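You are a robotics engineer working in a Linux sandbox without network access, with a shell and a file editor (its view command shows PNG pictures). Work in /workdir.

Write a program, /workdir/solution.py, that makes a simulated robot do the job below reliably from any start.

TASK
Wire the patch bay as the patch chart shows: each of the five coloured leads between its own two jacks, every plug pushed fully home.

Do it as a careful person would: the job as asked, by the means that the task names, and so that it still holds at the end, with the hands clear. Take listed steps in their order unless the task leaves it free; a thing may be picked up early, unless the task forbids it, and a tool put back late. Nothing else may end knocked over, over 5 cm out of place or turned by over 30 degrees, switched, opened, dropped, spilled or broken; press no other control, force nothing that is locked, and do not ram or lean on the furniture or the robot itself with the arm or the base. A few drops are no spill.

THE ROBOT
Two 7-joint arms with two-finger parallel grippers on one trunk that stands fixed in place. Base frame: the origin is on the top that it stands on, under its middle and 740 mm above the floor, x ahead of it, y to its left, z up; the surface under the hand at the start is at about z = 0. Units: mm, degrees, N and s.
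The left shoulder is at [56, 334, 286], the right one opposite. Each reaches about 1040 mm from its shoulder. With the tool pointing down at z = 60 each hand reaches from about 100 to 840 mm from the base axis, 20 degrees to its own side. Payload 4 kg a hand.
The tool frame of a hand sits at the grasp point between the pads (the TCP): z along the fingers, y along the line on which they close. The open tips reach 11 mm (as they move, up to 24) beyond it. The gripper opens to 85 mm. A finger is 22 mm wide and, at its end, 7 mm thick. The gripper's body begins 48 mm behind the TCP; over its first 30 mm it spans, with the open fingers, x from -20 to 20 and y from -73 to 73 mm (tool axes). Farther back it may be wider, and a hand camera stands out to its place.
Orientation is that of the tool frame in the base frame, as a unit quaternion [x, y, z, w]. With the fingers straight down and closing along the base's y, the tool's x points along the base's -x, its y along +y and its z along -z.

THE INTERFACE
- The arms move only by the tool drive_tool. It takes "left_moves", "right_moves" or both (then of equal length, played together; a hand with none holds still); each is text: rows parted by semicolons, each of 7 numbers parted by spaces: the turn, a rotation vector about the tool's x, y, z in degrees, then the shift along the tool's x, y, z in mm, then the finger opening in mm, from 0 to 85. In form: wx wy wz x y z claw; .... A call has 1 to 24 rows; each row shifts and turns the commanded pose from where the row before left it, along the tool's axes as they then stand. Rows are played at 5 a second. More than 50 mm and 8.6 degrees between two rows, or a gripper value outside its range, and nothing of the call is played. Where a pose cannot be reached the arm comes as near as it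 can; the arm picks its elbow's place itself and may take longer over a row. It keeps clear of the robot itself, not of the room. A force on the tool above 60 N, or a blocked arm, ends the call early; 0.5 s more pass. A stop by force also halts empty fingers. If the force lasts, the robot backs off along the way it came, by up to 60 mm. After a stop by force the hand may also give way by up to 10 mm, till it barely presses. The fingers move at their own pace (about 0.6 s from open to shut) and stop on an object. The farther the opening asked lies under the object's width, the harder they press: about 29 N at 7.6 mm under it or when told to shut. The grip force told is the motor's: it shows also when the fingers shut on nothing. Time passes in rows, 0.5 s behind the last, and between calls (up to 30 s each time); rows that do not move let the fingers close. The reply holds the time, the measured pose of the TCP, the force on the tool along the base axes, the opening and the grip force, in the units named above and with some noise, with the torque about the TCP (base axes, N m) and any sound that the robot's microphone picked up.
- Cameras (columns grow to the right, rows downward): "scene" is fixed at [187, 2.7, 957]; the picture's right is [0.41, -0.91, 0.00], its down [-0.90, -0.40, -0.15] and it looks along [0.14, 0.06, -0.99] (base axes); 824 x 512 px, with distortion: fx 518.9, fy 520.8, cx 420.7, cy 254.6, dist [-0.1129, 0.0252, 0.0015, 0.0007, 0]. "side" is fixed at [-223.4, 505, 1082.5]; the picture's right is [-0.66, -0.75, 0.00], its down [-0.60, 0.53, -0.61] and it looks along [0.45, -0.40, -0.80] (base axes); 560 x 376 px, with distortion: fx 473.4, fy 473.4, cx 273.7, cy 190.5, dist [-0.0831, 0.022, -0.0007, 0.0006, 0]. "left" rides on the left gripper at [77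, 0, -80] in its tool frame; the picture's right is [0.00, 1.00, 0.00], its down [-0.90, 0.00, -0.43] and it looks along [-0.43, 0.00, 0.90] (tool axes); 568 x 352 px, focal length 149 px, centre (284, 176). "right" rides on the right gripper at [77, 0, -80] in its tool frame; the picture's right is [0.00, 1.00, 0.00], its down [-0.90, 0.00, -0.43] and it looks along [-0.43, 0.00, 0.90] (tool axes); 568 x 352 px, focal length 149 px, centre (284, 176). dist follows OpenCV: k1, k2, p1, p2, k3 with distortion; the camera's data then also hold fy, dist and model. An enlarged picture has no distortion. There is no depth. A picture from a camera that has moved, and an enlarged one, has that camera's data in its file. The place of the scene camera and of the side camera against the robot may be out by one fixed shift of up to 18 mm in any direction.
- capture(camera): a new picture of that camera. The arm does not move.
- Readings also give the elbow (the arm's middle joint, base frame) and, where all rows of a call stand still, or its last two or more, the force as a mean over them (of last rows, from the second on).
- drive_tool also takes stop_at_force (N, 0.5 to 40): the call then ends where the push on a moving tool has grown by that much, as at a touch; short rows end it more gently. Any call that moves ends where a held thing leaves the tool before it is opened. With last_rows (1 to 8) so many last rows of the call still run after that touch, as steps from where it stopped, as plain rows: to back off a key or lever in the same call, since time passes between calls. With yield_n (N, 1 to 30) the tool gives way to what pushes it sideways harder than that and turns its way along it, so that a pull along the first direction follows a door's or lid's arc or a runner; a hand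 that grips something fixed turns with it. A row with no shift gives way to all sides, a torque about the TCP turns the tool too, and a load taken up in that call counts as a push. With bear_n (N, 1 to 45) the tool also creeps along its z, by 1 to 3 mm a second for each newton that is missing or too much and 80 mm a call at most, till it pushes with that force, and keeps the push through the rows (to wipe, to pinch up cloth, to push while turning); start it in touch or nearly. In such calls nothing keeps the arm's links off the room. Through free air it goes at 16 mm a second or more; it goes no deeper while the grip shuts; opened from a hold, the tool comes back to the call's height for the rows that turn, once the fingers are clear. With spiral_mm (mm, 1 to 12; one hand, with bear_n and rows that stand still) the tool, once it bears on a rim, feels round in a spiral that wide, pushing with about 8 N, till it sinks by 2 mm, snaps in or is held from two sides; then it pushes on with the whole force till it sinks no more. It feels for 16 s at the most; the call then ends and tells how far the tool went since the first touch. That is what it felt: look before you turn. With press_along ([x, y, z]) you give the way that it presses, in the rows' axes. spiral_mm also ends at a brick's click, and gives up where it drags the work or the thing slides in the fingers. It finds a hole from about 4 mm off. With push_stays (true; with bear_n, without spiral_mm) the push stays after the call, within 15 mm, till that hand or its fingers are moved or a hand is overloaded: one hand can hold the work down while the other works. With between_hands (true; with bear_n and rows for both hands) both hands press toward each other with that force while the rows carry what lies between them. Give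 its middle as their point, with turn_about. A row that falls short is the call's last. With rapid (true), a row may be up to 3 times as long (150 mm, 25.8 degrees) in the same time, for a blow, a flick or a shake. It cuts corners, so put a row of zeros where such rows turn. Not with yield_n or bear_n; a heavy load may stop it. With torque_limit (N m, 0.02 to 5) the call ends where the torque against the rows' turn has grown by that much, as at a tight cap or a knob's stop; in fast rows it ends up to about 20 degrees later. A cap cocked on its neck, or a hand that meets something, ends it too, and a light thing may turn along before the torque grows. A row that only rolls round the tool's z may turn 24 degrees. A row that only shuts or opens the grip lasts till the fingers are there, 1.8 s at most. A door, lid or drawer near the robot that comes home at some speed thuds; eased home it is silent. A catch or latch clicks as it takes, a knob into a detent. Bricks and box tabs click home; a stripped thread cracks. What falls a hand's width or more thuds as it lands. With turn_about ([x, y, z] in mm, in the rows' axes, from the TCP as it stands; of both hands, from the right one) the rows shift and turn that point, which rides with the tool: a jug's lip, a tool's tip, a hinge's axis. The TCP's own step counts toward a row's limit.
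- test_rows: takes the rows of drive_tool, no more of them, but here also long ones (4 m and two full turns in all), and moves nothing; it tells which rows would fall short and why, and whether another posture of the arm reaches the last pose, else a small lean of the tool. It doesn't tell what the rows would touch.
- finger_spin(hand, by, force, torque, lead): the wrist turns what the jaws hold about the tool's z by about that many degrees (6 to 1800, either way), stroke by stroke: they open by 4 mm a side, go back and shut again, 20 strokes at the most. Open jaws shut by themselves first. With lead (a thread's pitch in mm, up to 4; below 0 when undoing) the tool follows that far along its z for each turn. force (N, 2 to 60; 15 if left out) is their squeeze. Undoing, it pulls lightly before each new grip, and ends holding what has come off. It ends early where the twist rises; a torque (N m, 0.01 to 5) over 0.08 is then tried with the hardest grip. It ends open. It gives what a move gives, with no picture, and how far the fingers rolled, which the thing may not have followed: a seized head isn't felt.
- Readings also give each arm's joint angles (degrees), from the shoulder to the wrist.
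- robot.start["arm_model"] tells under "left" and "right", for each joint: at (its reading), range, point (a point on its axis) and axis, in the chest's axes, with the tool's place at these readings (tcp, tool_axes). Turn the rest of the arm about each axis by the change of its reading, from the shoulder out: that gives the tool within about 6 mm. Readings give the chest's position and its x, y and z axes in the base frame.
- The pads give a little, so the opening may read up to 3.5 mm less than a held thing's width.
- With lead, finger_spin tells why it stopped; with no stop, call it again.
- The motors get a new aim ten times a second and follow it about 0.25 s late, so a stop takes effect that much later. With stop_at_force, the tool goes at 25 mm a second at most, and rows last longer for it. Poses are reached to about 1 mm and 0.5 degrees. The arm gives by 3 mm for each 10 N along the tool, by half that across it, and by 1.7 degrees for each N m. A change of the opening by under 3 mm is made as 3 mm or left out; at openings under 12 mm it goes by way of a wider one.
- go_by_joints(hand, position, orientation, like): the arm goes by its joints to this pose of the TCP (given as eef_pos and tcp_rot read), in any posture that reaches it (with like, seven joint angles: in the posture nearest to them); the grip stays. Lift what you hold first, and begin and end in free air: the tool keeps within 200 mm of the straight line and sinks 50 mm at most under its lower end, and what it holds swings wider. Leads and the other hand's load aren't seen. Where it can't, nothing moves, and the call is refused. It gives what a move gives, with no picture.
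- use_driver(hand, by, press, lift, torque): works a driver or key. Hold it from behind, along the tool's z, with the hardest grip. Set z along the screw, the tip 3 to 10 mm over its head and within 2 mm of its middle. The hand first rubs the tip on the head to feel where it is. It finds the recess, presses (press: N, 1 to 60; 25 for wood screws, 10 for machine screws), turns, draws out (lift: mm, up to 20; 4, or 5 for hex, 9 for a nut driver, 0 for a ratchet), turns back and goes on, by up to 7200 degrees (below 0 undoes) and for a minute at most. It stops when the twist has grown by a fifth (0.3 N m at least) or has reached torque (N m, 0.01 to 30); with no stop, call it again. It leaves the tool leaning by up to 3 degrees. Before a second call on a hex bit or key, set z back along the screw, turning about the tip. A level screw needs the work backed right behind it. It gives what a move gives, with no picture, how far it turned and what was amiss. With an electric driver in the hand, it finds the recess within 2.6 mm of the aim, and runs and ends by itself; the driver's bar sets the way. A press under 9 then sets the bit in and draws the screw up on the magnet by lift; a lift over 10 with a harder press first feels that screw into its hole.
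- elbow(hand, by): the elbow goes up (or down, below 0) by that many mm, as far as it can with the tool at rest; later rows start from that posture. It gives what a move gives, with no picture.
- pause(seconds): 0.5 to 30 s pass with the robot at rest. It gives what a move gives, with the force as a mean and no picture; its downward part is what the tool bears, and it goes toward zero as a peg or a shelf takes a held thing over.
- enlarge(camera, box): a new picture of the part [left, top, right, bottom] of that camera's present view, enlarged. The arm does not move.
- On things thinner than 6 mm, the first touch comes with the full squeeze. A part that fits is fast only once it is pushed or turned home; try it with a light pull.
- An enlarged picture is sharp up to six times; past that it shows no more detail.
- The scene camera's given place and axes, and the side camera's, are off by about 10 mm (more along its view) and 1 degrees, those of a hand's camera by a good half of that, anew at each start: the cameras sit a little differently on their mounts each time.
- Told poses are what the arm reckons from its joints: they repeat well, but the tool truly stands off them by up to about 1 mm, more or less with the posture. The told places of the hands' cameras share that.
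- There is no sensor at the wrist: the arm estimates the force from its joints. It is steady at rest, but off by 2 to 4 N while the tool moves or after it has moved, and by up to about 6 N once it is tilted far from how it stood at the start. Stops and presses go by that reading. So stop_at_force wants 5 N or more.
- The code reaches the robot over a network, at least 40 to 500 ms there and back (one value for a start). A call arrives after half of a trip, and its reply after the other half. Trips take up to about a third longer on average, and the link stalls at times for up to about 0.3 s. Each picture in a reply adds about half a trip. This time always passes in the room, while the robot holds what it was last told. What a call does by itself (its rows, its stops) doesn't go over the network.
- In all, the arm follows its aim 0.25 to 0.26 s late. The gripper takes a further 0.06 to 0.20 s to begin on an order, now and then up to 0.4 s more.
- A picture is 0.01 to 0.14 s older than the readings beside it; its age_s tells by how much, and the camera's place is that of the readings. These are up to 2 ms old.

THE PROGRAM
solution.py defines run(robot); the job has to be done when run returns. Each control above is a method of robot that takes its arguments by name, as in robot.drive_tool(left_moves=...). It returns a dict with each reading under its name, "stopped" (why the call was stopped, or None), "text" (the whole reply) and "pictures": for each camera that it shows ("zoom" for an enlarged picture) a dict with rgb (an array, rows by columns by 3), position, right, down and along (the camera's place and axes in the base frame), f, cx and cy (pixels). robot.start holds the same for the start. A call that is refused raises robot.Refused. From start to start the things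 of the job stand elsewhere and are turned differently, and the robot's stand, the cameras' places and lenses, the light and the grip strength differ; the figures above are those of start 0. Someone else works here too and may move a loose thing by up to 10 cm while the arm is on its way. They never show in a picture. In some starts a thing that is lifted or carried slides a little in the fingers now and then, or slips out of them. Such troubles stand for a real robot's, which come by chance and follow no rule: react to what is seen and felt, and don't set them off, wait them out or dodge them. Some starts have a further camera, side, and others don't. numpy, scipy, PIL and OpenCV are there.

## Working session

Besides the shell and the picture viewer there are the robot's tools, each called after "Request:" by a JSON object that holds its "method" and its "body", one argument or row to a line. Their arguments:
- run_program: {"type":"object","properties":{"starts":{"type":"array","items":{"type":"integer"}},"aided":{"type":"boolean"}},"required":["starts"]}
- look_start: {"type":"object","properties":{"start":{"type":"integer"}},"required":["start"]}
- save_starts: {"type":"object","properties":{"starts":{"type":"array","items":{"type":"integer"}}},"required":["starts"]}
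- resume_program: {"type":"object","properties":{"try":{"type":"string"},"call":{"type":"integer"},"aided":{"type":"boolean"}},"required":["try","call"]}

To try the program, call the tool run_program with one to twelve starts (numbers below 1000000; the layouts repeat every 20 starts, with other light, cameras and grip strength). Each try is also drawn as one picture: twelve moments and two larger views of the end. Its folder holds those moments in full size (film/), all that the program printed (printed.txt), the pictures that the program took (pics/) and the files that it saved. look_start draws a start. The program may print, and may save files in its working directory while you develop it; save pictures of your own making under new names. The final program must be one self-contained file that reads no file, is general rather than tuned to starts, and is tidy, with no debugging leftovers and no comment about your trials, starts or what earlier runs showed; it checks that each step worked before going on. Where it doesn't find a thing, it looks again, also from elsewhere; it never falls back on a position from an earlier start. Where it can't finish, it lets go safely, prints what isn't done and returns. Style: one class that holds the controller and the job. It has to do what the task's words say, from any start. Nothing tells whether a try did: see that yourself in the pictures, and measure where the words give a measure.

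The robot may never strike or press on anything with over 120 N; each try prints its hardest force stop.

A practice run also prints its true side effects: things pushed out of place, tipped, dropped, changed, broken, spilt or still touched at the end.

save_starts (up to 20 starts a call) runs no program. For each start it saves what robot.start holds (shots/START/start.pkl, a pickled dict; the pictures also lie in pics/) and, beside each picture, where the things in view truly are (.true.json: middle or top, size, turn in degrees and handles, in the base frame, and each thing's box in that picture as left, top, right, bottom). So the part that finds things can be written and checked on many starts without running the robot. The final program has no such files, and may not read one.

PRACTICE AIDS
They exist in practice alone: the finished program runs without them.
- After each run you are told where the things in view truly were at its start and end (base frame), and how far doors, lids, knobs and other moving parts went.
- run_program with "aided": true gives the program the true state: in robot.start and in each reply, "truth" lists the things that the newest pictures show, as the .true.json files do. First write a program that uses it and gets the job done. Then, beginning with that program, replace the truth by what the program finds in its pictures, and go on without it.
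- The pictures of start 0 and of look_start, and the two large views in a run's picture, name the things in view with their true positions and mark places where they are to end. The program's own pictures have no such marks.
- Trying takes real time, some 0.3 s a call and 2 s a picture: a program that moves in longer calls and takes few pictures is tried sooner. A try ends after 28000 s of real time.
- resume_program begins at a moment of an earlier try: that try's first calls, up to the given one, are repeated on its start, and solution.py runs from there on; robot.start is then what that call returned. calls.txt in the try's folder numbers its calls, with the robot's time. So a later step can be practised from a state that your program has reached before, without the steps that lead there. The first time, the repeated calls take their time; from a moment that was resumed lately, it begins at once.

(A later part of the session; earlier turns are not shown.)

Request:
{"method": "run_program", "body": {
  "starts": [79,86,90,97,80,93,88,96,81,83],
  "aided": true
}}

```text
start 79: the program ran to its end; ended at 987 s after 329 calls; force stops 0; side effects: none; picture: runs/044_start79/film.png
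truly, at the start (base frame, mm): red patch lead middle [348.0, 322.0, 3.0]; red plug middle [228.0, 344.0, 7.0], turned -91.0 degrees; red plug middle [227.0, 304.0, 7.0], turned -91.0 degrees; yellow patch lead middle [219.0, -132.0, 3.0]; yellow plug middle [114.0, -70.0, 7.0], turned -111.0 degrees; yellow plug middle [99.0, -107.0, 7.0], turned -111.0 degrees; blue patch lead middle [245.0, -217.0, 3.0]; blue plug middle [127.0, -186.0, 7.0], turned -96.0 degrees; blue plug middle [123.0, -225.0, 7.0], turned -96.0 degrees; green patch lead middle [385.0, 155.0, 3.0]; green plug middle [366.0, 35.0, 7.0], turned 1.0 degrees; green plug middle [406.0, 35.0, 7.0], turned 1.0 degrees; white patch lead middle [180.0, 189.0, 3.0]; white plug middle [64.0, 186.0, 7.0], turned -90.0 degrees; white plug middle [64.0, 146.0, 7.0], turned -90.0 degrees; patch chart middle [568.0, -1.0, 133.0], turned -94.0 degrees
truly, at the end (base frame, mm): red patch lead middle [312.0, 47.0, 93.0]; red plug middle [295.0, 138.0, 60.0], turned 152.0 degrees; red plug middle [245.0, -18.0, 60.0], turned -62.0 degrees; yellow patch lead middle [222.0, 28.0, 121.0]; yellow plug middle [293.0, -57.0, 60.0], turned 3.0 degrees; yellow plug middle [247.0, 138.0, 60.0], turned 167.0 degrees; blue patch lead middle [228.0, 35.0, 116.0]; blue plug middle [294.0, 60.0, 60.0], turned 79.0 degrees; blue plug middle [247.0, 99.0, 60.0], turned -130.0 degrees; green patch lead middle [215.0, 25.0, 103.0]; green plug middle [294.0, 21.0, 60.0], turned -45.0 degrees; green plug middle [246.0, 60.0, 60.0], turned 117.0 degrees; white patch lead middle [218.0, 35.0, 116.0]; white plug middle [245.0, -57.0, 60.0], turned 32.0 degrees; white plug middle [295.0, 98.0, 60.0], turned -134.0 degrees
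rue tilt 3 err [-0.2 -0.8 -1.4]
[185 t578 r1279]   caught angle 45.0 head 21 [  1.7 -47.7]
[195 t594 r1314]   push [[-0.1, 14.3, 3.2], [-1.0, -0.3, 3.1, 4.5, -1.2, 6.8]] 0 head 150 [0.1 0.8 0.9 1.6 0.8] 1.34 tilt 1.9 true 1 dcentre [ 0.7  1.3 -1.4]
[205 t624 r1366]   push [[-0.2, 15.1, 1.9], [0.0, 0.3, 3.1, -2.2, -2.4, 5.9]] 10 head 30 [-0.2  1.1 -0.7  0.7 -0.1] 1.29 tilt 0.8 true 0 dcentre [1.4 1.1 0.4]
[207 t636 r1375] WIRE white
[207 t636 r1377]  pick right cost 1.1 angle 55.0 roll 0.0 head -89 
[221 t685 r1469]  show right first right {'r': (11, 30, 55, ''), 'l': (1, 90, 45, '')} cost 2.9 heads 30/133 z 245 slant -45 swing 
[228 t699 r1496]   hang  off [-21.6  26.8  -0.9] tilt 12 fit 0.44 edges 1.94 [1.82, 1.93, 1.94, 1.94, 1.94, 1.94, 1.94, 1.94] true tilt 12 err [-1.4  0.3 -0.7]
[232 t710 r1514]   hang  off [ 1.8 -0.9  1.6] tilt 12 fit 0.45 edges 1.95 [1.94, 1.94, 1.94, 1.94, 1.94, 1.95, 1.95, 1.95] true tilt 12 err [ 0.3 -0.5  0.9]
[234 t721 r1525]   caught angle 45.0 head 153 [  4.9 -34. ]
[244 t737 r1561]   push [[0.0, 14.1, 0.7], [0.3, -0.1, 3.2, -1.3, 1.3, 6.6]] 11 head 30 [ 0.8  1.2 -0.2 -0.2  1. ] 1.35 tilt 1.1 true 1 dcentre [ 1.2  1.2 -0.1]
[255 t767 r1621]   push [[-0.2, 12.4, 1.0], [-0.3, 16.0, 1.0], [-0.2, 0.4, 4.6, -1.0, -0.7, 6.8]] 1 head 105 [ 0.2 -0.3 -0.2  3.   0.1] 1.27 tilt 2.9 true 0 dcentre [ 1.4 -0.4 -1.8]
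[257 t777 r1638] WIRE yellow
[257 t777 r1640]  pick left cost 1.0 angle 55.0 roll 0.0 head -110 
[273 t833 r1719]  show left first left {'l': (6, 165, 55, ''), 'r': (5, 45, 45, '')} cost 3.2 heads 165/49 z 245 slant -45 swing 
[280 t848 r1763]   hang  off [19.6 -7.2  1.8] tilt 3 fit 1.06 edges 2.28 [2.28, 2.28, 2.28, 2.28, 2.28, 2.28, 2.28, 2.28] true tilt 3 err [ 0.6 -1.1 -1.2]
[284 t861 r1794]   hang  off [ 0.  -0.1  0.3] tilt 3 fit 1.13 edges 2.43 [2.43, 2.43, 2.43, 2.43, 2.43, 2.43, 2.43, 2.43] true tilt 3 err [ 0.2 -1.3 -0.9]
[286 t874 r1804]   caught angle 45.0 head 29 [  2.6 -44.6]
[297 t897 r1860]   push [[-0.1, 18.0, 3.1], [-0.6, -0.3, 3.1, 1.0, 1.7, 8.8]] 6 head 165 [-0.7  1.3  0.9  4.2  0.7] 1.45 tilt 4.2 true 4 dcentre [-0.8  1.6  0.4]
[308 t926 r1908]   push [[0.2, 13.8, 0.6], [0.1, 19.0, 0.4], [0.3, -0.5, 4.9, -0.7, 1.6, 8.6]] 5 head 45 [-0.4  0.9 -0.1 -0.4 -0.3] 1.24 tilt 0.7 true 1 dcentre [0.5 0.8 0.9]
[325 t977 r1966] inspect 8:1/1.38/1.38 3:0/1.56/1.56 7:0/1.54/1.54 2:0/1.78/1.78 0:0/1.45/1.45 10:0/1.72/1.72 11:0/1.84/1.84 1:-0/1.95/1.95 6:0/1.81/1.81 5:0/2.17/2.17   
[328 t987 r1975] END seated 10 places 5

start 86: the program ran to its end; ended at 1341 s after 503 calls; force stops 0; side effects: none; picture: runs/044_start86/film.png
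truly, at the start (base frame, mm): red patch lead middle [358.0, 310.0, 3.0]; red plug middle [243.0, 353.0, 7.0], turned -101.0 degrees; red plug middle [236.0, 314.0, 7.0], turned -101.0 degrees; yellow patch lead middle [229.0, -5.0, 3.0]; yellow plug middle [108.0, -23.0, 7.0], turned -72.0 degrees; yellow plug middle [121.0, -61.0, 7.0], turned -72.0 degrees; blue patch lead middle [351.0, -140.0, 3.0]; blue plug middle [230.0, -128.0, 7.0], turned -86.0 degrees; blue plug middle [233.0, -168.0, 7.0], turned -86.0 degrees; green patch lead middle [403.0, 100.0, 3.0]; green plug middle [408.0, -22.0, 7.0], turned 12.0 degrees; green plug middle [447.0, -13.0, 7.0], turned 12.0 degrees; white patch lead middle [247.0, 179.0, 3.0]; white plug middle [129.0, 146.0, 7.0], turned -65.0 degrees; white plug middle [146.0, 110.0, 7.0], turned -65.0 degrees; patch chart middle [587.0, 138.0, 133.0], turned -88.0 degrees
truly, at the end (base frame, mm): red patch lead middle [255.0, 68.0, 120.0]; red plug middle [286.0, -23.0, 60.0], turned -19.0 degrees; red plug middle [329.0, 135.0, 60.0], turned 149.0 degrees; yellow patch lead middle [299.0, 38.0, 133.0]; yellow plug middle [336.0, -60.0, 60.0], turned -44.0 degrees; yellow plug middle [281.0, 133.0, 60.0], turned 103.0 degrees; blue patch lead middle [264.0, 32.0, 114.0]; blue plug middle [332.0, 57.0, 60.0], turned 33.0 degrees; blue plug middle [282.0, 94.0, 60.0], turned 153.0 degrees; green patch lead middle [251.0, 44.0, 107.0]; green plug middle [284.0, 55.0, 60.0], turned -128.0 degrees; green plug middle [333.0, 18.0, 60.0], turned 47.0 degrees; white patch lead middle [430.0, 76.0, 11.0]; white plug middle [384.0, -53.0, 14.0], turned -3.0 degrees; white plug middle [398.0, 98.0, 7.0], turned -136.0 degrees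; patch bay middle [308.0, 37.0, 27.0], turned -88.0 degrees
s 2.42 [2.41, 2.42, 2.42, 2.42, 2.42, 2.42, 2.42, 2.42] true tilt 7 err [-1.9 -0.6  1.8]
[381 t1045 r2220]   hang  off [2.2 0.5 0.8] tilt 8 fit 1.00 edges 2.43 [2.43, 2.43, 2.43, 2.43, 2.43, 2.43, 2.43, 2.43] true tilt 7 err [0.1 0.1 2.7]
[383 t1055 r2230]   caught angle 45.0 head 158 [ -1.7 -52. ]
[386 t1061 r2243]   HAND OVER
[391 t1088 r2299]  show left first left {'l': (6, 165, 45, ''), 'r': (5, 15, 45, '')} cost 1.8 heads 165/18 z 245 slant -45  
[398 t1102 r2333]   hang  off [-5.1  5.7 35.2] tilt 16 fit 1.11 edges 2.32 [2.31, 2.32, 2.32, 2.32, 2.32, 2.32, 2.32, 2.32] true tilt 16 err [-1.1  0.2 -1.4]
[402 t1111 r2357]   hang  off [1.1 0.  0.4] tilt 16 fit 1.13 edges 2.37 [2.37, 2.37, 2.37, 2.37, 2.37, 2.37, 2.37, 2.37] true tilt 16 err [-0.1  0.3 -1. ]
[404 t1124 r2367]   caught angle 45.0 head 18 [  8.  -53.8]
[415 t1145 r2417]   push [[0.6, 21.9, 4.9], [0.1, -0.1, 3.7, -2.1, 3.6, 9.4]] 6 head 165 [ 0.1 -2.2  1.8 -0.6 -0.1] 1.23 tilt 0.6 true 0 dcentre [-2.  -1.4 -0.6]
[425 t1170 r2460]   push [[-0.3, 14.5, 5.6], [0.1, 0.2, 2.9, -0.7, 4.5, 7.1]] 5 head 15 [-0.3 -0.1 -0.5  0.2 -0.5] 1.32 tilt 0.4 true 1 dcentre [ 0.2 -0.1  0.7]
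[439 t1204 r2499] inspect 3:1/1.70/1.70 8:0/1.17/1.17 7:0/1.52/1.52 2:0/1.40/1.40 0:0/1.90/1.90 10:1/2.05/2.05 6:-1/1.66/1.66 5:1/2.14/2.14   
[439 t1204 r2499] WIRE white
[445 t1214 r2515] survey right [-41.  97.]  w[-51,97,9,-139,-7]
[445 t1214 r2516]  pick right cost 0.9 angle 55.0 roll 4.0 head -139 
[451 t1225 r2526]   NOT SIGHTED [array([412.5,  90.8,  56.1, 134.4,  -0.7])] None
[457 t1239 r2544] survey right [-50.  97.]  w[-51,97,56,-138,0] w[83,72,17,-1,-19]
[457 t1239 r2544] WIRE white
[457 t1239 r2545]  pick right cost 1.3 angle 55.0 roll 0.0 head -138 
[468 t1268 r2570]   TAKE FAILED [(464, 24, 92, ''), (465, 24, 74, ''), (466, 0, 74, ''), (467, 23, 74, ''), (468, 23, 260, '')] [413.   85.8  56.2 134.4  -0.9]
[474 t1274 r2580] survey right [-51.  97.]  w[-51,97,55,-138,0] w[83,73,17,-1,-19]
[474 t1274 r2580] WIRE white
[474 t1274 r2582]  pick right cost 4.2 angle 45.0 roll -24.0 head -138 
[485 t1300 r2605]   TAKE FAILED [(481, 23, 90, ''), (482, 23, 73, ''), (483, 0, 73, ''), (484, 23, 73, ''), (485, 23, 260, '')] [406.2  67.1  55.9 134.2  -0.5]
[490 t1305 r2618] survey right [-52.  97.]  w[-52,97,52,-137,4] w[83,72,17,-1,-19]
[503 t1341 r2656] inspect 3:0/1.64/1.64 8:0/1.23/1.23 7:0/1.54/1.54 2:0/1.40/1.40 0:0/1.78/1.78 10:1/2.05/2.05 6:0/1.76/1.76 5:0/2.16/2.16   
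DEV CAP
[503 t1341 r2656] END seated 8 places 11

start 90: the program ran to its end; ended at 2063 s after 770 calls; force stops 0; side effects: none; picture: runs/044_start90/film.png
truly, at the start (base frame, mm): red patch lead middle [408.0, 343.0, 3.0]; red plug middle [287.0, 359.0, 7.0], turned -88.0 degrees; red plug middle [288.0, 319.0, 7.0], turned -88.0 degrees; yellow patch lead middle [273.0, -88.0, 3.0]; yellow plug middle [152.0, -74.0, 7.0], turned -87.0 degrees; yellow plug middle [154.0, -114.0, 7.0], turned -87.0 degrees; blue patch lead middle [324.0, -189.0, 3.0]; blue plug middle [203.0, -182.0, 7.0], turned -84.0 degrees; blue plug middle [207.0, -222.0, 7.0], turned -84.0 degrees; green patch lead middle [431.0, 74.0, 3.0]; green plug middle [411.0, -47.0, 7.0], turned 0.0 degrees; green plug middle [451.0, -47.0, 7.0], turned 0.0 degrees; white patch lead middle [427.0, 240.0, 3.0]; white plug middle [324.0, 264.0, 7.0], turned -94.0 degrees; white plug middle [320.0, 224.0, 7.0], turned -94.0 degrees; patch chart middle [573.0, 102.0, 133.0], turned -90.0 degrees
truly, at the end (base frame, mm): red patch lead middle [396.0, 7.0, 85.0]; red plug middle [323.0, 62.0, 60.0], turned -150.0 degrees; red plug middle [394.0, -85.0, 60.0], turned 3.0 degrees; yellow patch lead middle [363.0, -76.0, 110.0]; yellow plug middle [288.0, 29.0, 60.0], turned -147.0 degrees; yellow plug middle [455.0, -81.0, 60.0], turned 15.0 degrees; blue patch lead middle [332.0, -56.0, 125.0]; blue plug middle [314.0, 1.0, 60.0], turned -169.0 degrees; blue plug middle [376.0, 5.0, 60.0], turned -23.0 degrees; green patch lead middle [365.0, 24.0, 78.0]; green plug middle [341.0, -28.0, 60.0], turned -91.0 degrees; green plug middle [403.0, -24.0, 60.0],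 turned 67.0 degrees; white patch lead middle [418.0, -24.0, 109.0]; white plug middle [416.0, -107.0, 78.0], turned -36.0 degrees; white plug middle [391.0, 4.0, 93.0], turned -172.0 degrees; patch chart middle [594.0, 112.0, 133.0], turned -85.0 degrees
t1703 r3595]  show left first left {'l': (6, 165, 66, ''), 'r': (5, 60, 45, '')} cost 1.8 heads 165/52 z 165 slant -45  
[637 t1717 r3636]   hang  off [ -2.4 -14.4  14.9] tilt 50 fit 0.67 edges 1.53 [1.41, 1.41, 1.42, 1.42, 1.47, 1.53, 1.53, 1.53] true tilt 49 err [10.4 -4.5 -2.5]
[638 t1725 r3646]   CATCH FAILED [(631, 40, 400, ''), (632, 40, 285, ''), (634, 40, 285, ''), (636, 40, 285, ''), (638, 40, 285, '')]
[640 t1733 r3663]  show left first left {'l': (6, 165, 66, ''), 'r': (5, 60, 45, '')} cost 1.9 heads 165/25 z 245 slant -45  
[647 t1747 r3700]   hang  off [-10.2 -10.6  13.2] tilt 49 fit 1.03 edges 2.33 [2.33, 2.33, 2.33, 2.33, 2.33, 2.33, 2.33, 2.33] true tilt 50 err [-0.2 -1.1 -3.3]
[651 t1759 r3728]   hang  off [0.5 0.6 1.1] tilt 50 fit 1.13 edges 2.32 [2.32, 2.32, 2.32, 2.32, 2.32, 2.32, 2.32, 2.32] true tilt 50 err [ 1.  -0.4 -2.2]
[653 t1769 r3739]   caught angle 45.0 head -15 [-45.1 -26.6]
[663 t1792 r3786]   push [[0.2, 16.7, 3.6], [0.7, -0.2, 3.4, -3.2, 0.0, 8.1]] 6 head 165 [-1.8  1.1  1.7 -0.6  0.2] 1.37 tilt 0.9 true 0 dcentre [-1.9  0.5  0.2]
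[676 t1824 r3839]   push [[-0.1, 10.7, 3.4], [-0.1, 15.2, 2.3], [1.2, -0.4, 4.7, -3.4, 1.7, 4.7]] 5 head 60 [-0.   1.   1.2 -0.3  0.8] 1.53 tilt 0.9 true 0 dcentre [1.1 1.  2. ]
[678 t1835 r3848] WIRE white
[686 t1845 r3868] survey right [226. -37.]  w[95,-22,101,-139,-88]
[691 t1858 r3883] survey right [ 96. -22.]  w[-13,105,9,-165,-6]
[691 t1858 r3884]  pick right cost 1.2 angle 55.0 roll 8.0 head -166 
[720 t1934 r4073]   WORK FREE True (array([12.7, 67. ]), np.False_) calls 18 [ 51.6 273.3 267.6]
[721 t1937 r4086]   LIFT None [544.6 -84.8 366.  -14.6  -0.7  33. ] stopped in row 2 (right hand): the force on the tool changed by as much as was asked; the commanded pose now lies on the row's line, as far along as the tool got [-3.0, -1.8, -3.2] 14.1
[729 t1964 r4143]   BAY [ 92.4 -11.4  46.7] [0.04, 0.34] true [([371.0, -26.0, 27.0], -47.0)] [371.9 -26.7 -47.2]
[729 t1964 r4146] survey right [-5. 18.]  
[729 t1964 r4146] WIRE white
[735 t1979 r4170] survey right [223. -37.]  
[740 t1995 r4182] survey right [-227.  -39.]  
[745 t2004 r4197] survey right [ 39. 130.]  
[750 t2015 r4214] survey right [   1. -146.]  w[83,-28,101,-156,-98]
[755 t2030 r4230] survey right [ 81. -30.]  w[-10,37,99,162,-71]
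[757 t2041 r4239]  pick left cost 4.2 angle 45.0 roll -72.0 head -127 
[764 t2052 r4250]   NOT SIGHTED [] None
[770 t2063 r4265] survey left [-9. 35.]  
DEV CAP
[770 t2063 r4265] END seated 8 places 11

start 97: the program ran to its end; ended at 1305 s after 446 calls; force stops 0; side effects: none; picture: runs/044_start97/film.png
truly, at the start (base frame, mm): red patch lead middle [386.0, 382.0, 3.0]; red plug middle [264.0, 387.0, 7.0], turned -83.0 degrees; red plug middle [269.0, 347.0, 7.0], turned -83.0 degrees; yellow patch lead middle [212.0, 72.0, 3.0]; yellow plug middle [100.0, 22.0, 7.0], turned -59.0 degrees; yellow plug middle [124.0, -11.0, 7.0], turned -56.0 degrees; blue patch lead middle [274.0, -134.0, 3.0]; blue plug middle [154.0, -155.0, 7.0], turned -71.0 degrees; blue plug middle [168.0, -192.0, 7.0], turned -71.0 degrees; green patch lead middle [359.0, 103.0, 3.0]; green plug middle [370.0, -18.0, 7.0], turned 15.0 degrees; green plug middle [409.0, -8.0, 7.0], turned 15.0 degrees; white patch lead middle [202.0, 137.0, 4.0]; white plug middle [87.0, 179.0, 7.0], turned -101.0 degrees; white plug middle [79.0, 139.0, 7.0], turned -100.0 degrees; patch chart middle [543.0, 148.0, 133.0], turned -89.0 degrees
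truly, at the end (base frame, mm): red patch lead middle [224.0, 121.0, 144.0]; red plug middle [241.0, 34.0, 60.0], turned -36.0 degrees; red plug middle [285.0, 191.0, 60.0], turned 170.0 degrees; yellow patch lead middle [218.0, 79.0, 119.0]; yellow plug middle [237.0, 190.0, 60.0], turned -87.0 degrees; yellow plug middle [290.0, -4.0, 60.0], turned -142.0 degrees; blue patch lead middle [211.0, 112.0, 107.0]; blue plug middle [238.0, 151.0, 60.0], turned 141.0 degrees; blue plug middle [287.0, 113.0, 60.0], turned -72.0 degrees; green patch lead middle [300.0, 133.0, 81.0]; green plug middle [239.0, 112.0, 60.0], turned -145.0 degrees; green plug middle [288.0, 74.0, 60.0], turned 28.0 degrees; white patch lead middle [240.0, 88.0, 137.0]; white plug middle [286.0, 152.0, 60.0], turned -71.0 degrees; white plug middle [243.0, -5.0, 60.0], turned -62.0 degrees
]   CATCH FAILED [(322, 40, 365, ''), (324, 40, 365, ''), (326, 40, 188, ''), (328, 40, 196, ''), (330, 40, 364, '')]
[332 t967 r2136]  show left first left {'l': (6, 150, 45, ''), 'r': (5, 45, 45, '')} cost 0.7 heads 150/46 z 165 slant -45  
[339 t980 r2170]   hang  off [-19.7  -1.8  20.7] tilt 15 fit 1.09 edges 2.26 [2.26, 2.26, 2.26, 2.26, 2.26, 2.26, 2.26, 2.26] true tilt 15 err [-0.2 -0.2 -2.9]
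[343 t995 r2196]   hang  off [0.9 0.3 0.9] tilt 15 fit 1.14 edges 2.38 [2.38, 2.38, 2.38, 2.38, 2.38, 2.38, 2.38, 2.38] true tilt 15 err [ 0.8  0.3 -2. ]
[345 t1008 r2209]   caught angle 45.0 head 46 [  5.5 -31.1]
[355 t1025 r2252]   push [[-0.3, 17.1, 3.1], [-0.3, -0.1, 3.0, 2.8, -1.9, 7.9]] 6 head 150 [ 0.4 -0.2  0.1  0.5 -0.3] 1.56 tilt 0.7 true 1 dcentre [-0.5 -0.1  1.4]
[366 t1056 r2310]   push [[0.3, 13.2, 3.1], [0.3, 18.4, 3.3], [-0.3, 0.1, 5.0, 3.4, -0.1, 6.3]] 5 head 45 [-0.8 -0.9  0.5  0.7 -0.1] 1.46 tilt 0.9 true 1 dcentre [ 0.8 -0.3  1.4]
[368 t1067 r2322] WIRE red
[369 t1073 r2329]  pick left cost 1.6 angle 55.0 roll 0.0 head -84 swing
    !! refused after call 380 go_by_joints it found no way there; nothing moved {'position': [280.87, 99.75, 544.2], 'like': [27.76, -6.17, 20.78, 85.11, -43.7, 102.11, -93.05]}
    !! refused after call 380 go_by_joints it found no way there; nothing moved {'position': [367.15, 225.63, 471.99], 'like': [58.38, 1.56, 66.44, 81.01, -26.4, 104.4, -129.57]}
[385 t1135 r2442]  show left first left {'l': (0, 165, 55, ''), 'r': (10, -90, 35, '')} cost 5.5 heads 165/-9 z 245 slant -45 swing 
[395 t1156 r2473]   hang  off [ 0.8 21.1  8.5] tilt 3 fit 1.03 edges 2.53 [2.53, 2.53, 2.53, 2.53, 2.53, 2.53, 2.53, 2.53] true tilt 3 err [-0.4  0.7 -1.5]
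[399 t1168 r2498]   hang  off [-0.3 -0.1 -0.6] tilt 3 fit 1.09 edges 2.43 [2.43, 2.43, 2.43, 2.43, 2.43, 2.43, 2.43, 2.43] true tilt 3 err [-0.6  0.6 -2. ]
[401 t1182 r2509]   caught angle 35.0 head -49 [ -0.8 -38.6]
[410 t1202 r2558]   push [[-0.3, 13.6, 1.3], [-0.4, 20.3, 2.9], [0.1, -0.6, 4.5, 0.2, 0.6, 8.4]] 0 head 165 [-0.7 -0.4  1.1  2.   0.1] 1.28 tilt 2.1 true 2 dcentre [ 0.8 -0.6  0.9]
[425 t1238 r2640]   push [[-0.7, 12.4, 3.4], [-0.8, 17.2, 4.2], [0.4, 0.7, 4.2, -0.5, -2.4, 7.9]] 10 head -105 [ 0.8  0.2  0.2  1.1 -0. ] 1.48 tilt 0.6 true 1 dcentre [ 0.3 -0.8  2.3]
[441 t1294 r2718] inspect 3:0/1.79/1.79 8:0/1.67/1.67 7:0/1.40/1.40 2:0/1.38/1.38 1:0/1.90/1.90 11:1/1.96/1.96 6:0/1.71/1.71 5:0/2.07/2.07 0:0/1.54/1.54 10:0/1.55/1.55   
[444 t1305 r2727] END seated 10 places 7

start 80: the program ran to its end; ended at 1330 s after 452 calls; force stops 0; side effects: none; picture: runs/044_start80/film.png
truly, at the start (base frame, mm): red patch lead middle [389.0, 319.0, 3.0]; red plug middle [269.0, 342.0, 7.0], turned -91.0 degrees; red plug middle [268.0, 302.0, 7.0], turned -91.0 degrees; yellow patch lead middle [241.0, -40.0, 3.0]; yellow plug middle [135.0, -101.0, 7.0], turned -51.0 degrees; yellow plug middle [161.0, -132.0, 7.0], turned -52.0 degrees; blue patch lead middle [388.0, -239.0, 3.0]; blue plug middle [269.0, -214.0, 7.0], turned -92.0 degrees; blue plug middle [268.0, -254.0, 7.0], turned -92.0 degrees; green patch lead middle [419.0, 118.0, 3.0]; green plug middle [399.0, -3.0, 7.0], turned 0.0 degrees; green plug middle [439.0, -2.0, 7.0], turned 0.0 degrees; white patch lead middle [228.0, 190.0, 3.0]; white plug middle [172.0, 159.0, 7.0], turned -108.0 degrees; white plug middle [159.0, 121.0, 7.0], turned -108.0 degrees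; patch chart middle [609.0, -27.0, 133.0], turned -89.0 degrees
truly, at the end (base frame, mm): red patch lead middle [349.0, 43.0, 100.0]; red plug middle [331.0, 132.0, 60.0], turned 167.0 degrees; red plug middle [281.0, -24.0, 60.0], turned -48.0 degrees; yellow patch lead middle [298.0, 39.0, 123.0]; yellow plug middle [329.0, -64.0, 60.0], turned 11.0 degrees; yellow plug middle [283.0, 132.0, 60.0], turned -64.0 degrees; blue patch lead middle [288.0, 71.0, 173.0]; blue plug middle [283.0, 93.0, 60.0], turned -148.0 degrees; blue plug middle [330.0, 54.0, 60.0], turned 55.0 degrees; green patch lead middle [251.0, 16.0, 104.0]; green plug middle [330.0, 15.0, 60.0], turned -42.0 degrees; green plug middle [282.0, 54.0, 60.0], turned 117.0 degrees; white patch lead middle [269.0, 31.0, 111.0]; white plug middle [281.0, -63.0, 60.0], turned 23.0 degrees; white plug middle [331.0, 92.0, 60.0], turned -77.0 degrees
[0.5, 15.1, 6.8], [-1.6, 19.1, 3.8], [0.2, 0.9, 4.3, 2.5, 0.8, 10.3]] 11 head 30 [ 2.3  0.1  0.7  0.9 -0.4] 1.69 tilt 1.0 true 2 dcentre [ 0.9  0.1 -0.2]
[334 t991 r2026]   push [[-0.4, 9.8, 2.8], [-0.5, 14.9, 1.8], [-0.5, -0.1, 4.4, 2.5, 1.6, 6.4]] 1 head 105 [ 0.5 -1.2 -0.3 -0.9  0.6] 1.43 tilt 1.0 true 0 dcentre [ 0.3 -0.9 -1.8]
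[336 t1001 r2046] WIRE yellow
[336 t1001 r2050]  pick left cost 3.0 angle 66.0 roll 0.0 head -49 swing
[370 t1075 r2234]   WORK FREE True (array([104.6, -64.4]), np.True_) calls 21 [ 249.9 -154.3  198.3]
[373 t1086 r2260]   HOLD  [ 1.5 -0.3 -0.4 15.   0.5] 1.44 tilt 104.2 true 104 dcentre [-0.9  0.1 -1. ]
[373 t1086 r2260]   LIFT [ 3.1 -0.3 21.5 81.   0.5] [ 129.1 -137.3  479.7 -123.8    0.2   23.2] None [-0.4, -0.4, -0.5] 14.0
[376 t1102 r2287]  show left first left {'l': (6, 165, 45, 'anew'), 'r': (5, 45, 45, '')} cost 6.6 heads 165/49 z 245 slant -45 swing 
[383 t1117 r2315]   hang  off [ 28.2 -25.8  -5.1] tilt 4 fit 1.07 edges 2.47 [2.47, 2.47, 2.47, 2.47, 2.47, 2.47, 2.47, 2.47] true tilt 3 err [ 0.6 -0.9 -2.1]
[387 t1128 r2345]   hang  off [0.3 0.3 0.6] tilt 3 fit 1.13 edges 2.44 [1.83, 2.44, 2.44, 2.44, 2.44, 2.44, 2.44, 2.44] true tilt 3 err [ 0.8 -0.7 -1.5]
[389 t1140 r2354]   caught angle 45.0 head 29 [  3.4 -42.9]
[392 t1146 r2362]   HAND OVER
[397 t1175 r2407]  show right first right {'r': (5, 30, 45, ''), 'l': (6, 165, 45, '')} cost 0.5 heads 30/161 z 245 slant -45  
[404 t1190 r2446]   hang  off [-46.4  21.2   5. ] tilt 20 fit 0.93 edges 2.36 [2.36, 2.36, 2.36, 2.36, 2.36, 2.36, 2.36, 2.36] true tilt 21 err [-16.1   5.   -6.3]
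[410 t1209 r2479]   hang  off [16.  -3.4  7.5] tilt 21 fit 0.95 edges 2.64 [2.64, 2.64, 2.64, 2.64, 2.64, 2.64, 2.64, 2.64] true tilt 21 err [0.4 0.6 0.2]
[414 t1221 r2500]   hang  off [ 0.9 -0.2  0.6] tilt 21 fit 1.00 edges 2.57 [2.57, 2.57, 2.57, 2.57, 2.57, 2.57, 2.57, 2.57] true tilt 21 err [1.2 0.4 0.7]
[416 t1232 r2510]   caught angle 45.0 head 162 [ -8.4 -31.4]
[426 t1249 r2547]   push [[-0.1, 15.5, 2.7], [0.2, 0.2, 3.1, -1.7, -1.6, 9.6]] 5 head 30 [ 0.2  0.2  0.2 -0.2  0.1] 1.36 tilt 0.4 true 1 dcentre [1.  0.6 0.7]
[436 t1279 r2601]   push [[-0.3, 16.6, 1.7], [-0.1, 0.4, 3.0, -0.1, 1.4, 7.2]] 6 head 165 [-0.4 -0.6  0.4 -1.4  0.9] 1.30 tilt 1.6 true 1 dcentre [ 0.6 -0.7 -1.4]
[450 t1319 r2651] inspect 8:1/1.59/1.59 3:0/1.94/1.94 2:0/2.09/2.09 7:0/1.46/1.46 0:0/1.85/1.85 10:0/2.00/2.00 11:0/1.56/1.56 1:0/1.96/1.96 5:0/2.17/2.17 6:0/2.12/2.12   
[452 t1330 r2660] END seated 10 places 5

start 93: the program ran to its end; ended at 1315 s after 469 calls; force stops 0; side effects: none; picture: runs/044_start93/film.png
truly, at the start (base frame, mm): red patch lead middle [520.0, 455.0, 3.0]; red plug middle [450.0, 553.0, 7.0], turned -140.0 degrees; red plug middle [419.0, 527.0, 7.0], turned -140.0 degrees; yellow patch lead middle [237.0, 192.0, 3.0]; yellow plug middle [209.0, 310.0, 7.0], turned -158.0 degrees; yellow plug middle [172.0, 295.0, 7.0], turned -158.0 degrees; blue patch lead middle [204.0, -1.0, 3.0]; blue plug middle [164.0, 114.0, 7.0], turned -151.0 degrees; blue plug middle [129.0, 95.0, 7.0], turned -152.0 degrees; green patch lead middle [514.0, 168.0, 3.0]; green plug middle [408.0, 108.0, 7.0], turned -51.0 degrees; green plug middle [433.0, 77.0, 7.0], turned -51.0 degrees; white patch lead middle [574.0, 352.0, 3.0]; white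 plug middle [487.0, 438.0, 7.0], turned -126.0 degrees; white plug middle [464.0, 406.0, 7.0], turned -126.0 degrees; patch chart middle [628.0, 80.0, 133.0], turned -136.0 degrees
truly, at the end (base frame, mm): red patch lead middle [412.0, 227.0, 92.0]; red plug middle [465.0, 303.0, 60.0], turned 176.0 degrees; red plug middle [322.0, 224.0, 60.0], turned 74.0 degrees; yellow patch lead middle [353.0, 282.0, 116.0]; yellow plug middle [431.0, 336.0, 60.0], turned 124.0 degrees; yellow plug middle [330.0, 163.0, 60.0], turned 161.0 degrees; blue patch lead middle [360.0, 280.0, 111.0]; blue plug middle [411.0, 247.0, 60.0], turned -126.0 degrees; blue plug middle [404.0, 309.0, 60.0], turned 99.0 degrees; green patch lead middle [328.0, 222.0, 90.0]; green plug middle [384.0, 219.0, 60.0], turned 81.0 degrees; green plug middle [376.0, 280.0, 60.0], turned 174.0 degrees; white patch lead middle [387.0, 202.0, 86.0]; white plug middle [438.0, 275.0, 60.0], turned -172.0 degrees; white plug middle [295.0, 197.0, 60.0], turned 27.0 degrees
push [[9.2, 23.8, 8.2], [1.5, 15.8, 1.4], [-0.7, 17.7, 2.1], [1.4, 1.8, 7.4, -0.9, -1.3, 6.5]] 2 head 0 [-1.  -0.5  3.4 -0.8 -0.3] 1.26 tilt 0.7 true 1 dcentre [ 0.4 -0.4  1.1]
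[346 t999 r2104] WIRE yellow
[346 t999 r2108]  pick right cost 1.3 angle 45.0 roll 0.0 head -118 swing
[376 t1068 r2273]   WORK FREE True (array([137., -67.]), np.False_) calls 18 [ 326.3 -159.6  267.1]
[379 t1076 r2291]   HOLD  [ 1.7  0.1  0.9 31.9 -0.9] 1.14 tilt 76.7 true 77 dcentre [-1.2 -0.1  0.9]
[379 t1076 r2291]   LIFT [-1.5  0.1 23.7 76.9 -0.9] [  52.5   92.9  480.1 -155.9    0.2   -0.2] None [1.4, -2.3, -1.4] 13.6
[380 t1085 r2303]  show right first right {'r': (5, 15, 35, 'anew'), 'l': (6, -135, 45, '')} cost 8.2 heads 15/-133 z 245 slant -45  
[387 t1098 r2349]   hang  off [34.6 -9.3 11.5] tilt 28 fit 0.80 edges 1.95 [1.94, 1.95, 1.95, 1.95, 1.95, 1.95, 1.95, 1.95] true tilt 27 err [4.2 0.7 0.6]
[391 t1112 r2371]   hang  off [-3.3  0.1 -0.3] tilt 27 fit 1.01 edges 2.23 [2.23, 2.23, 2.23, 2.23, 2.23, 2.23, 2.23, 2.23] true tilt 27 err [0.9 0.9 0.3]
[393 t1126 r2384]   caught angle 45.0 head -133 [ 12.1 -19.6]
[396 t1132 r2393]   HAND OVER
[402 t1154 r2438]  show left first left {'l': (6, -135, 45, ''), 'r': (5, 60, 45, '')} cost 0.9 heads -135/32 z 245 slant -45 swing 
[412 t1180 r2492]   hang  off [-32.5 -50.2  14.1] tilt 10 fit 1.04 edges 2.33 [2.33, 2.33, 2.33, 2.33, 2.33, 2.33, 2.33, 2.33] true tilt 11 err [ 3.4 -2.2  0.3]
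[418 t1198 r2531]   hang  off [-4.7  1.5 -3. ] tilt 13 fit 1.06 edges 2.21 [2.21, 2.21, 2.21, 2.21, 2.21, 2.21, 2.21, 2.21] true tilt 12 err [-3.1 -0.2 -2.7]
[422 t1208 r2556]   hang  off [ 4.8 -1.2  2.6] tilt 11 fit 1.13 edges 2.31 [2.31, 2.31, 2.31, 2.31, 2.31, 2.31, 2.31, 2.31] true tilt 12 err [ 1.5 -0.2 -0.2]
[424 t1217 r2570]   caught angle 45.0 head 32 [  3.  -32.4]
[428 t1221 r2584]   BAY [-4.2 10.8 -4.5] [0.09, 0.39] true [([380.0, 250.0, 27.0], -134.0)] [ 380.   251.9 -134.3]
[432 t1232 r2605]   push [[0.3, 16.1, 2.7], [-0.2, -0.3, 3.5, -0.5, 1.9, 8.1]] 6 head -135 [-0.5 -0.1  0.2  0.5 -0.6] 1.37 tilt 0.7 true 1 dcentre [ 0.2 -0.6 -0.3]
[446 t1262 r2662]   push [[7.8, 22.2, 7.1], [-1.7, 8.9, 1.6], [-2.2, 12.8, 1.6], [0.4, 1.6, 5.4, -0.3, -0.6, 5.0]] 5 head 45 [-0.3 -0.3  2.3 -0.4 -0.3] 1.44 tilt 0.3 true 1 dcentre [ 0.5 -0.4  0.7]
[465 t1304 r2702] inspect 1:0/1.61/1.61 11:0/2.38/2.38 0:0/1.53/1.53 10:0/1.66/1.66 8:0/1.37/1.37 3:0/1.46/1.46 7:0/1.70/1.70 2:0/1.85/1.85 6:0/1.67/1.67 5:2/2.04/2.01   
[469 t1315 r2708] END seated 10 places 6

start 88: the program ran to its end; ended at 1280 s after 488 calls; force stops 0; side effects: none; picture: runs/044_start88/film.png
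truly, at the start (base frame, mm): red patch lead middle [511.0, 418.0, 3.0]; red plug middle [462.0, 529.0, 7.0], turned -146.0 degrees; red plug middle [428.0, 507.0, 7.0], turned -146.0 degrees; yellow patch lead middle [268.0, 207.0, 3.0]; yellow plug middle [163.0, 269.0, 7.0], turned -111.0 degrees; yellow plug middle [148.0, 232.0, 7.0], turned -112.0 degrees; blue patch lead middle [191.0, 16.0, 3.0]; blue plug middle [138.0, 125.0, 7.0], turned -145.0 degrees; blue plug middle [106.0, 102.0, 7.0], turned -145.0 degrees; green patch lead middle [481.0, 166.0, 3.0]; green plug middle [382.0, 95.0, 7.0], turned -45.0 degrees; green plug middle [410.0, 67.0, 7.0], turned -45.0 degrees; white patch lead middle [418.0, 394.0, 4.0]; white plug middle [322.0, 430.0, 7.0], turned -126.0 degrees; white plug middle [299.0, 398.0, 7.0], turned -126.0 degrees; patch chart middle [527.0, -20.0, 133.0], turned -131.0 degrees
truly, at the end (base frame, mm): red patch lead middle [395.0, 295.0, 88.0]; red plug middle [321.0, 224.0, 60.0], turned -177.0 degrees; red plug middle [469.0, 293.0, 60.0], turned -9.0 degrees; yellow patch lead middle [345.0, 252.0, 107.0]; yellow plug middle [325.0, 162.0, 60.0], turned 88.0 degrees; yellow plug middle [437.0, 328.0, 60.0], turned -166.0 degrees; blue patch lead middle [350.0, 264.0, 110.0]; blue plug middle [411.0, 240.0, 60.0], turned 33.0 degrees; blue plug middle [408.0, 302.0, 60.0], turned -156.0 degrees; green patch lead middle [324.0, 235.0, 110.0]; green plug middle [382.0, 214.0, 60.0], turned 20.0 degrees; green plug middle [379.0, 276.0, 60.0], turned -170.0 degrees; white patch lead middle [386.0, 208.0, 98.0]; white plug middle [292.0, 197.0, 60.0], turned 178.0 degrees; white plug middle [440.0, 266.0, 60.0], turned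 -1.0 degrees; patch chart middle [527.0, -20.0, 133.0], turned -131.0 degrees
 t1006 r2200]   hang  off [-3.8  0.2 -1.4] tilt 28 fit 0.95 edges 2.19 [2.19, 2.19, 2.19, 2.19, 2.19, 2.19, 2.19, 2.19] true tilt 28 err [-1.2  0.3 -1.2]
[393 t1016 r2209]   CATCH FAILED [(385, 40, 364, ''), (387, 14, 546, ''), (389, 40, 365, ''), (391, 40, 365, ''), (393, 40, 365, '')]
[395 t1023 r2219]  show left first left {'l': (6, -135, 45, 'anew'), 'r': (5, 60, 45, '')} cost 5.6 heads -135/41 z 165 slant -45  
[402 t1036 r2242]   hang  off [39.2 16.3 17. ] tilt 27 fit 1.01 edges 2.08 [2.08, 2.08, 2.08, 2.08, 2.08, 2.08, 2.08, 2.08] true tilt 28 err [ 0.  -0.7 -0.9]
[403 t1043 r2249]   CATCH FAILED [(396, 40, 400, ''), (397, 40, 285, ''), (399, 40, 285, ''), (401, 40, 286, ''), (403, 40, 284, '')]
[408 t1058 r2269]  show left first left {'l': (6, -135, 45, 'anew'), 'r': (5, 60, 45, '')} cost 7.0 heads -135/-14 z 245 slant -45 swing 
[415 t1072 r2296]   hang  off [23.2 35.8 17.5] tilt 28 fit 1.04 edges 2.25 [2.25, 2.25, 2.25, 2.25, 2.25, 2.25, 2.25, 2.25] true tilt 28 err [ 0.4  0.1 -0.3]
[419 t1083 r2312]   hang  off [-0.1 -0.6 -0.1] tilt 28 fit 1.08 edges 2.25 [2.25, 2.25, 2.25, 2.25, 2.25, 2.25, 2.25, 2.25] true tilt 28 err [ 0.2 -0.2 -0.5]
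[421 t1093 r2321]   caught angle 45.0 head -54 [-20.3 -44.9]
[424 t1098 r2332]   HAND OVER
[429 t1127 r2393]  show right first right {'r': (5, -15, 45, ''), 'l': (6, -120, 45, '')} cost 2.1 heads -15/-124 z 245 slant -45  
[436 t1139 r2427]   hang  off [22.4 57.1 27.5] tilt 25 fit 0.85 edges 2.03 [1.73, 2.03, 2.03, 2.03, 2.03, 2.03, 2.03, 2.03] true tilt 22 err [4.4 0.3 2.4]
[442 t1160 r2465]   hang  off [-2.6  0.2 -2.1] tilt 20 fit 0.96 edges 2.34 [2.34, 2.34, 2.34, 2.34, 2.34, 2.34, 2.34, 2.34] true tilt 21 err [-0.6  1.2  0.6]
[446 t1170 r2487]   hang  off [ 0.2 -0.4  0.2] tilt 21 fit 0.96 edges 2.41 [2.41, 2.41, 2.41, 2.41, 2.41, 2.41, 2.41, 2.41] true tilt 21 err [-0.4  0.9  0.7]
[448 t1182 r2496]   caught angle 45.0 head -124 [  8.1 -59. ]
[459 t1199 r2538]   push [[-0.5, 10.9, 2.0], [-0.6, 14.7, 1.6], [0.4, -0.2, 4.4, -0.6, 0.6, 8.1]] 5 head -15 [-0.1  0.3 -0.   1.5  0.2] 1.19 tilt 1.4 true 2 dcentre [ 1.2 -0.2  0.6]
[470 t1224 r2585]   push [[-0.0, 13.4, 1.2], [-0.1, 18.3, 1.4], [0.8, -0.3, 4.7, -0.8, -0.2, 9.1]] 6 head -120 [-1.5 -0.6  0.7 -0.2 -0.6] 1.48 tilt 0.7 true 2 dcentre [-1.  -1.   0.3]
[485 t1272 r2642] inspect 10:0/1.54/1.54 0:0/1.55/1.55 11:0/1.43/1.43 1:0/1.77/1.77 8:0/1.34/1.34 3:0/1.63/1.63 2:0/1.81/1.81 7:0/1.62/1.62 5:0/1.71/1.71 6:0/1.77/1.77   
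[487 t1280 r2649] END seated 10 places 5

start 96: the program ran to its end; ended at 1673 s after 539 calls; force stops 0; side effects: none; picture: runs/044_start96/film.png
truly, at the start (base frame, mm): red patch lead middle [402.0, 354.0, 3.0]; red plug middle [280.0, 361.0, 7.0], turned -84.0 degrees; red plug middle [285.0, 321.0, 7.0], turned -84.0 degrees; yellow patch lead middle [233.0, -109.0, 3.0]; yellow plug middle [111.0, -107.0, 7.0], turned -81.0 degrees; yellow plug middle [117.0, -147.0, 7.0], turned -82.0 degrees; blue patch lead middle [416.0, -313.0, 3.0]; blue plug middle [328.0, -229.0, 7.0], turned -125.0 degrees; blue plug middle [306.0, -261.0, 7.0], turned -125.0 degrees; green patch lead middle [453.0, 53.0, 3.0]; green plug middle [388.0, -47.0, 7.0], turned -30.0 degrees; green plug middle [423.0, -67.0, 7.0], turned -30.0 degrees; white patch lead middle [426.0, 237.0, 3.0]; white plug middle [324.0, 282.0, 7.0], turned -83.0 degrees; white plug middle [329.0, 242.0, 7.0], turned -83.0 degrees; patch chart middle [585.0, 111.0, 133.0], turned -89.0 degrees
truly, at the end (base frame, mm): red patch lead middle [238.0, 56.0, 125.0]; red plug middle [272.0, -29.0, 61.0], turned -66.0 degrees; red plug middle [291.0, 133.0, 60.0], turned 141.0 degrees; yellow patch lead middle [243.0, 24.0, 106.0]; yellow plug middle [244.0, 124.0, 60.0], turned -165.0 degrees; yellow plug middle [325.0, -59.0, 60.0], turned -103.0 degrees; blue patch lead middle [229.0, 54.0, 83.0]; blue plug middle [305.0, 56.0, 60.0], turned 48.0 degrees; blue plug middle [251.0, 86.0, 60.0], turned -168.0 degrees; green patch lead middle [264.0, -18.0, 90.0]; green plug middle [312.0, 18.0, 60.0], turned 127.0 degrees; green plug middle [258.0, 48.0, 60.0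], turned -52.0 degrees; white patch lead middle [266.0, -4.0, 97.0]; white plug middle [279.0, -68.0, 60.0], turned -66.0 degrees; white plug middle [298.0, 94.0, 60.0], turned 154.0 degrees
 2.39, 2.39, 2.39] true tilt 15 err [-0.1 -0.9  0.5]
[413 t1286 r2493]   caught angle 45.0 head 150 [  6.2 -58.4]
[416 t1292 r2503]   HAND OVER
[421 t1321 r2546]  show left first left {'l': (6, 135, 45, ''), 'r': (5, 30, 45, '')} cost 0.8 heads 135/37 z 165 slant -45  
[428 t1334 r2580]   hang  off [-65.1   7.1  17.8] tilt 36 fit 0.71 edges 1.53 [1.49, 1.51, 1.52, 1.52, 1.52, 1.53, 1.53, 1.53] true tilt 15 err [-33.1   6.2 -10.3]
[434 t1353 r2608]   hang  off [44.7  0.4 10.7] tilt 17 fit 1.05 edges 2.27 [2.27, 2.27, 2.27, 2.27, 2.27, 2.27, 2.27, 2.27] true tilt 17 err [-0.7 -0.  -0.9]
[438 t1362 r2625]   hang  off [-0.9 -0.1 -0.6] tilt 18 fit 1.13 edges 2.38 [2.38, 2.38, 2.38, 2.38, 2.38, 2.38, 2.38, 2.38] true tilt 17 err [-1.4 -0.2 -1.4]
[440 t1374 r2638]   caught angle 45.0 head 18 [  2.9 -28.5]
[450 t1393 r2678]   push [[-0.1, 15.2, 0.9], [-0.1, -0.2, 3.2, -1.3, -0.3, 7.3]] 6 head 135 [-0.3  0.3  1.7  0.8 -0.3] 1.69 tilt 0.9 true 1 dcentre [-0.2  0.3  0.7]
[460 t1424 r2730]   push [[0.1, 15.2, 2.4], [0.1, -0.3, 3.3, -1.4, -0.7, 7.8]] 5 head 30 [ 0.4  0.9 -1.3  1.2 -0.5] 1.26 tilt 1.2 true 0 dcentre [-0.1  1.1  1.6]
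[462 t1436 r2742] WIRE red
[463 t1444 r2750]  pick left cost 1.2 angle 55.0 roll 0.0 head -94 swing
    !! refused after call 475 go_by_joints it found no way there; nothing moved {'position': [293.65, 182.87, 495.32], 'like': [-77.76, 15.3, -107.66, 78.48, -8.35, 102.36, 28.65]}
[480 t1513 r2847]  show left first left {'l': (0, 135, 55, ''), 'r': (10, -105, 35, '')} cost 5.6 heads 135/-45 z 245 slant -45 swing 
[490 t1536 r2881]   hang  off [15.   5.9  7.7] tilt 3 fit 1.05 edges 2.35 [2.35, 2.35, 2.35, 2.35, 2.35, 2.35, 2.35, 2.35] true tilt 3 err [-0.1 -1.8 -1.2]
[494 t1550 r2904]   hang  off [ 0.2 -0.2 -0.2] tilt 3 fit 1.12 edges 2.43 [2.43, 2.43, 2.43, 2.43, 2.43, 2.43, 2.43, 2.43] true tilt 3 err [ 0.2 -2.  -1.4]
[496 t1566 r2918]   caught angle 35.0 head -65 [  1.4 -37.9]
[506 t1586 r2967]   push [[0.3, 14.7, 1.3], [-0.3, -0.1, 3.4, -0.4, 0.9, 7.6]] 0 head 135 [-0.5  0.7  1.6  1.4 -0.2] 1.51 tilt 1.2 true 1 dcentre [-1.2  0.9  1.4]
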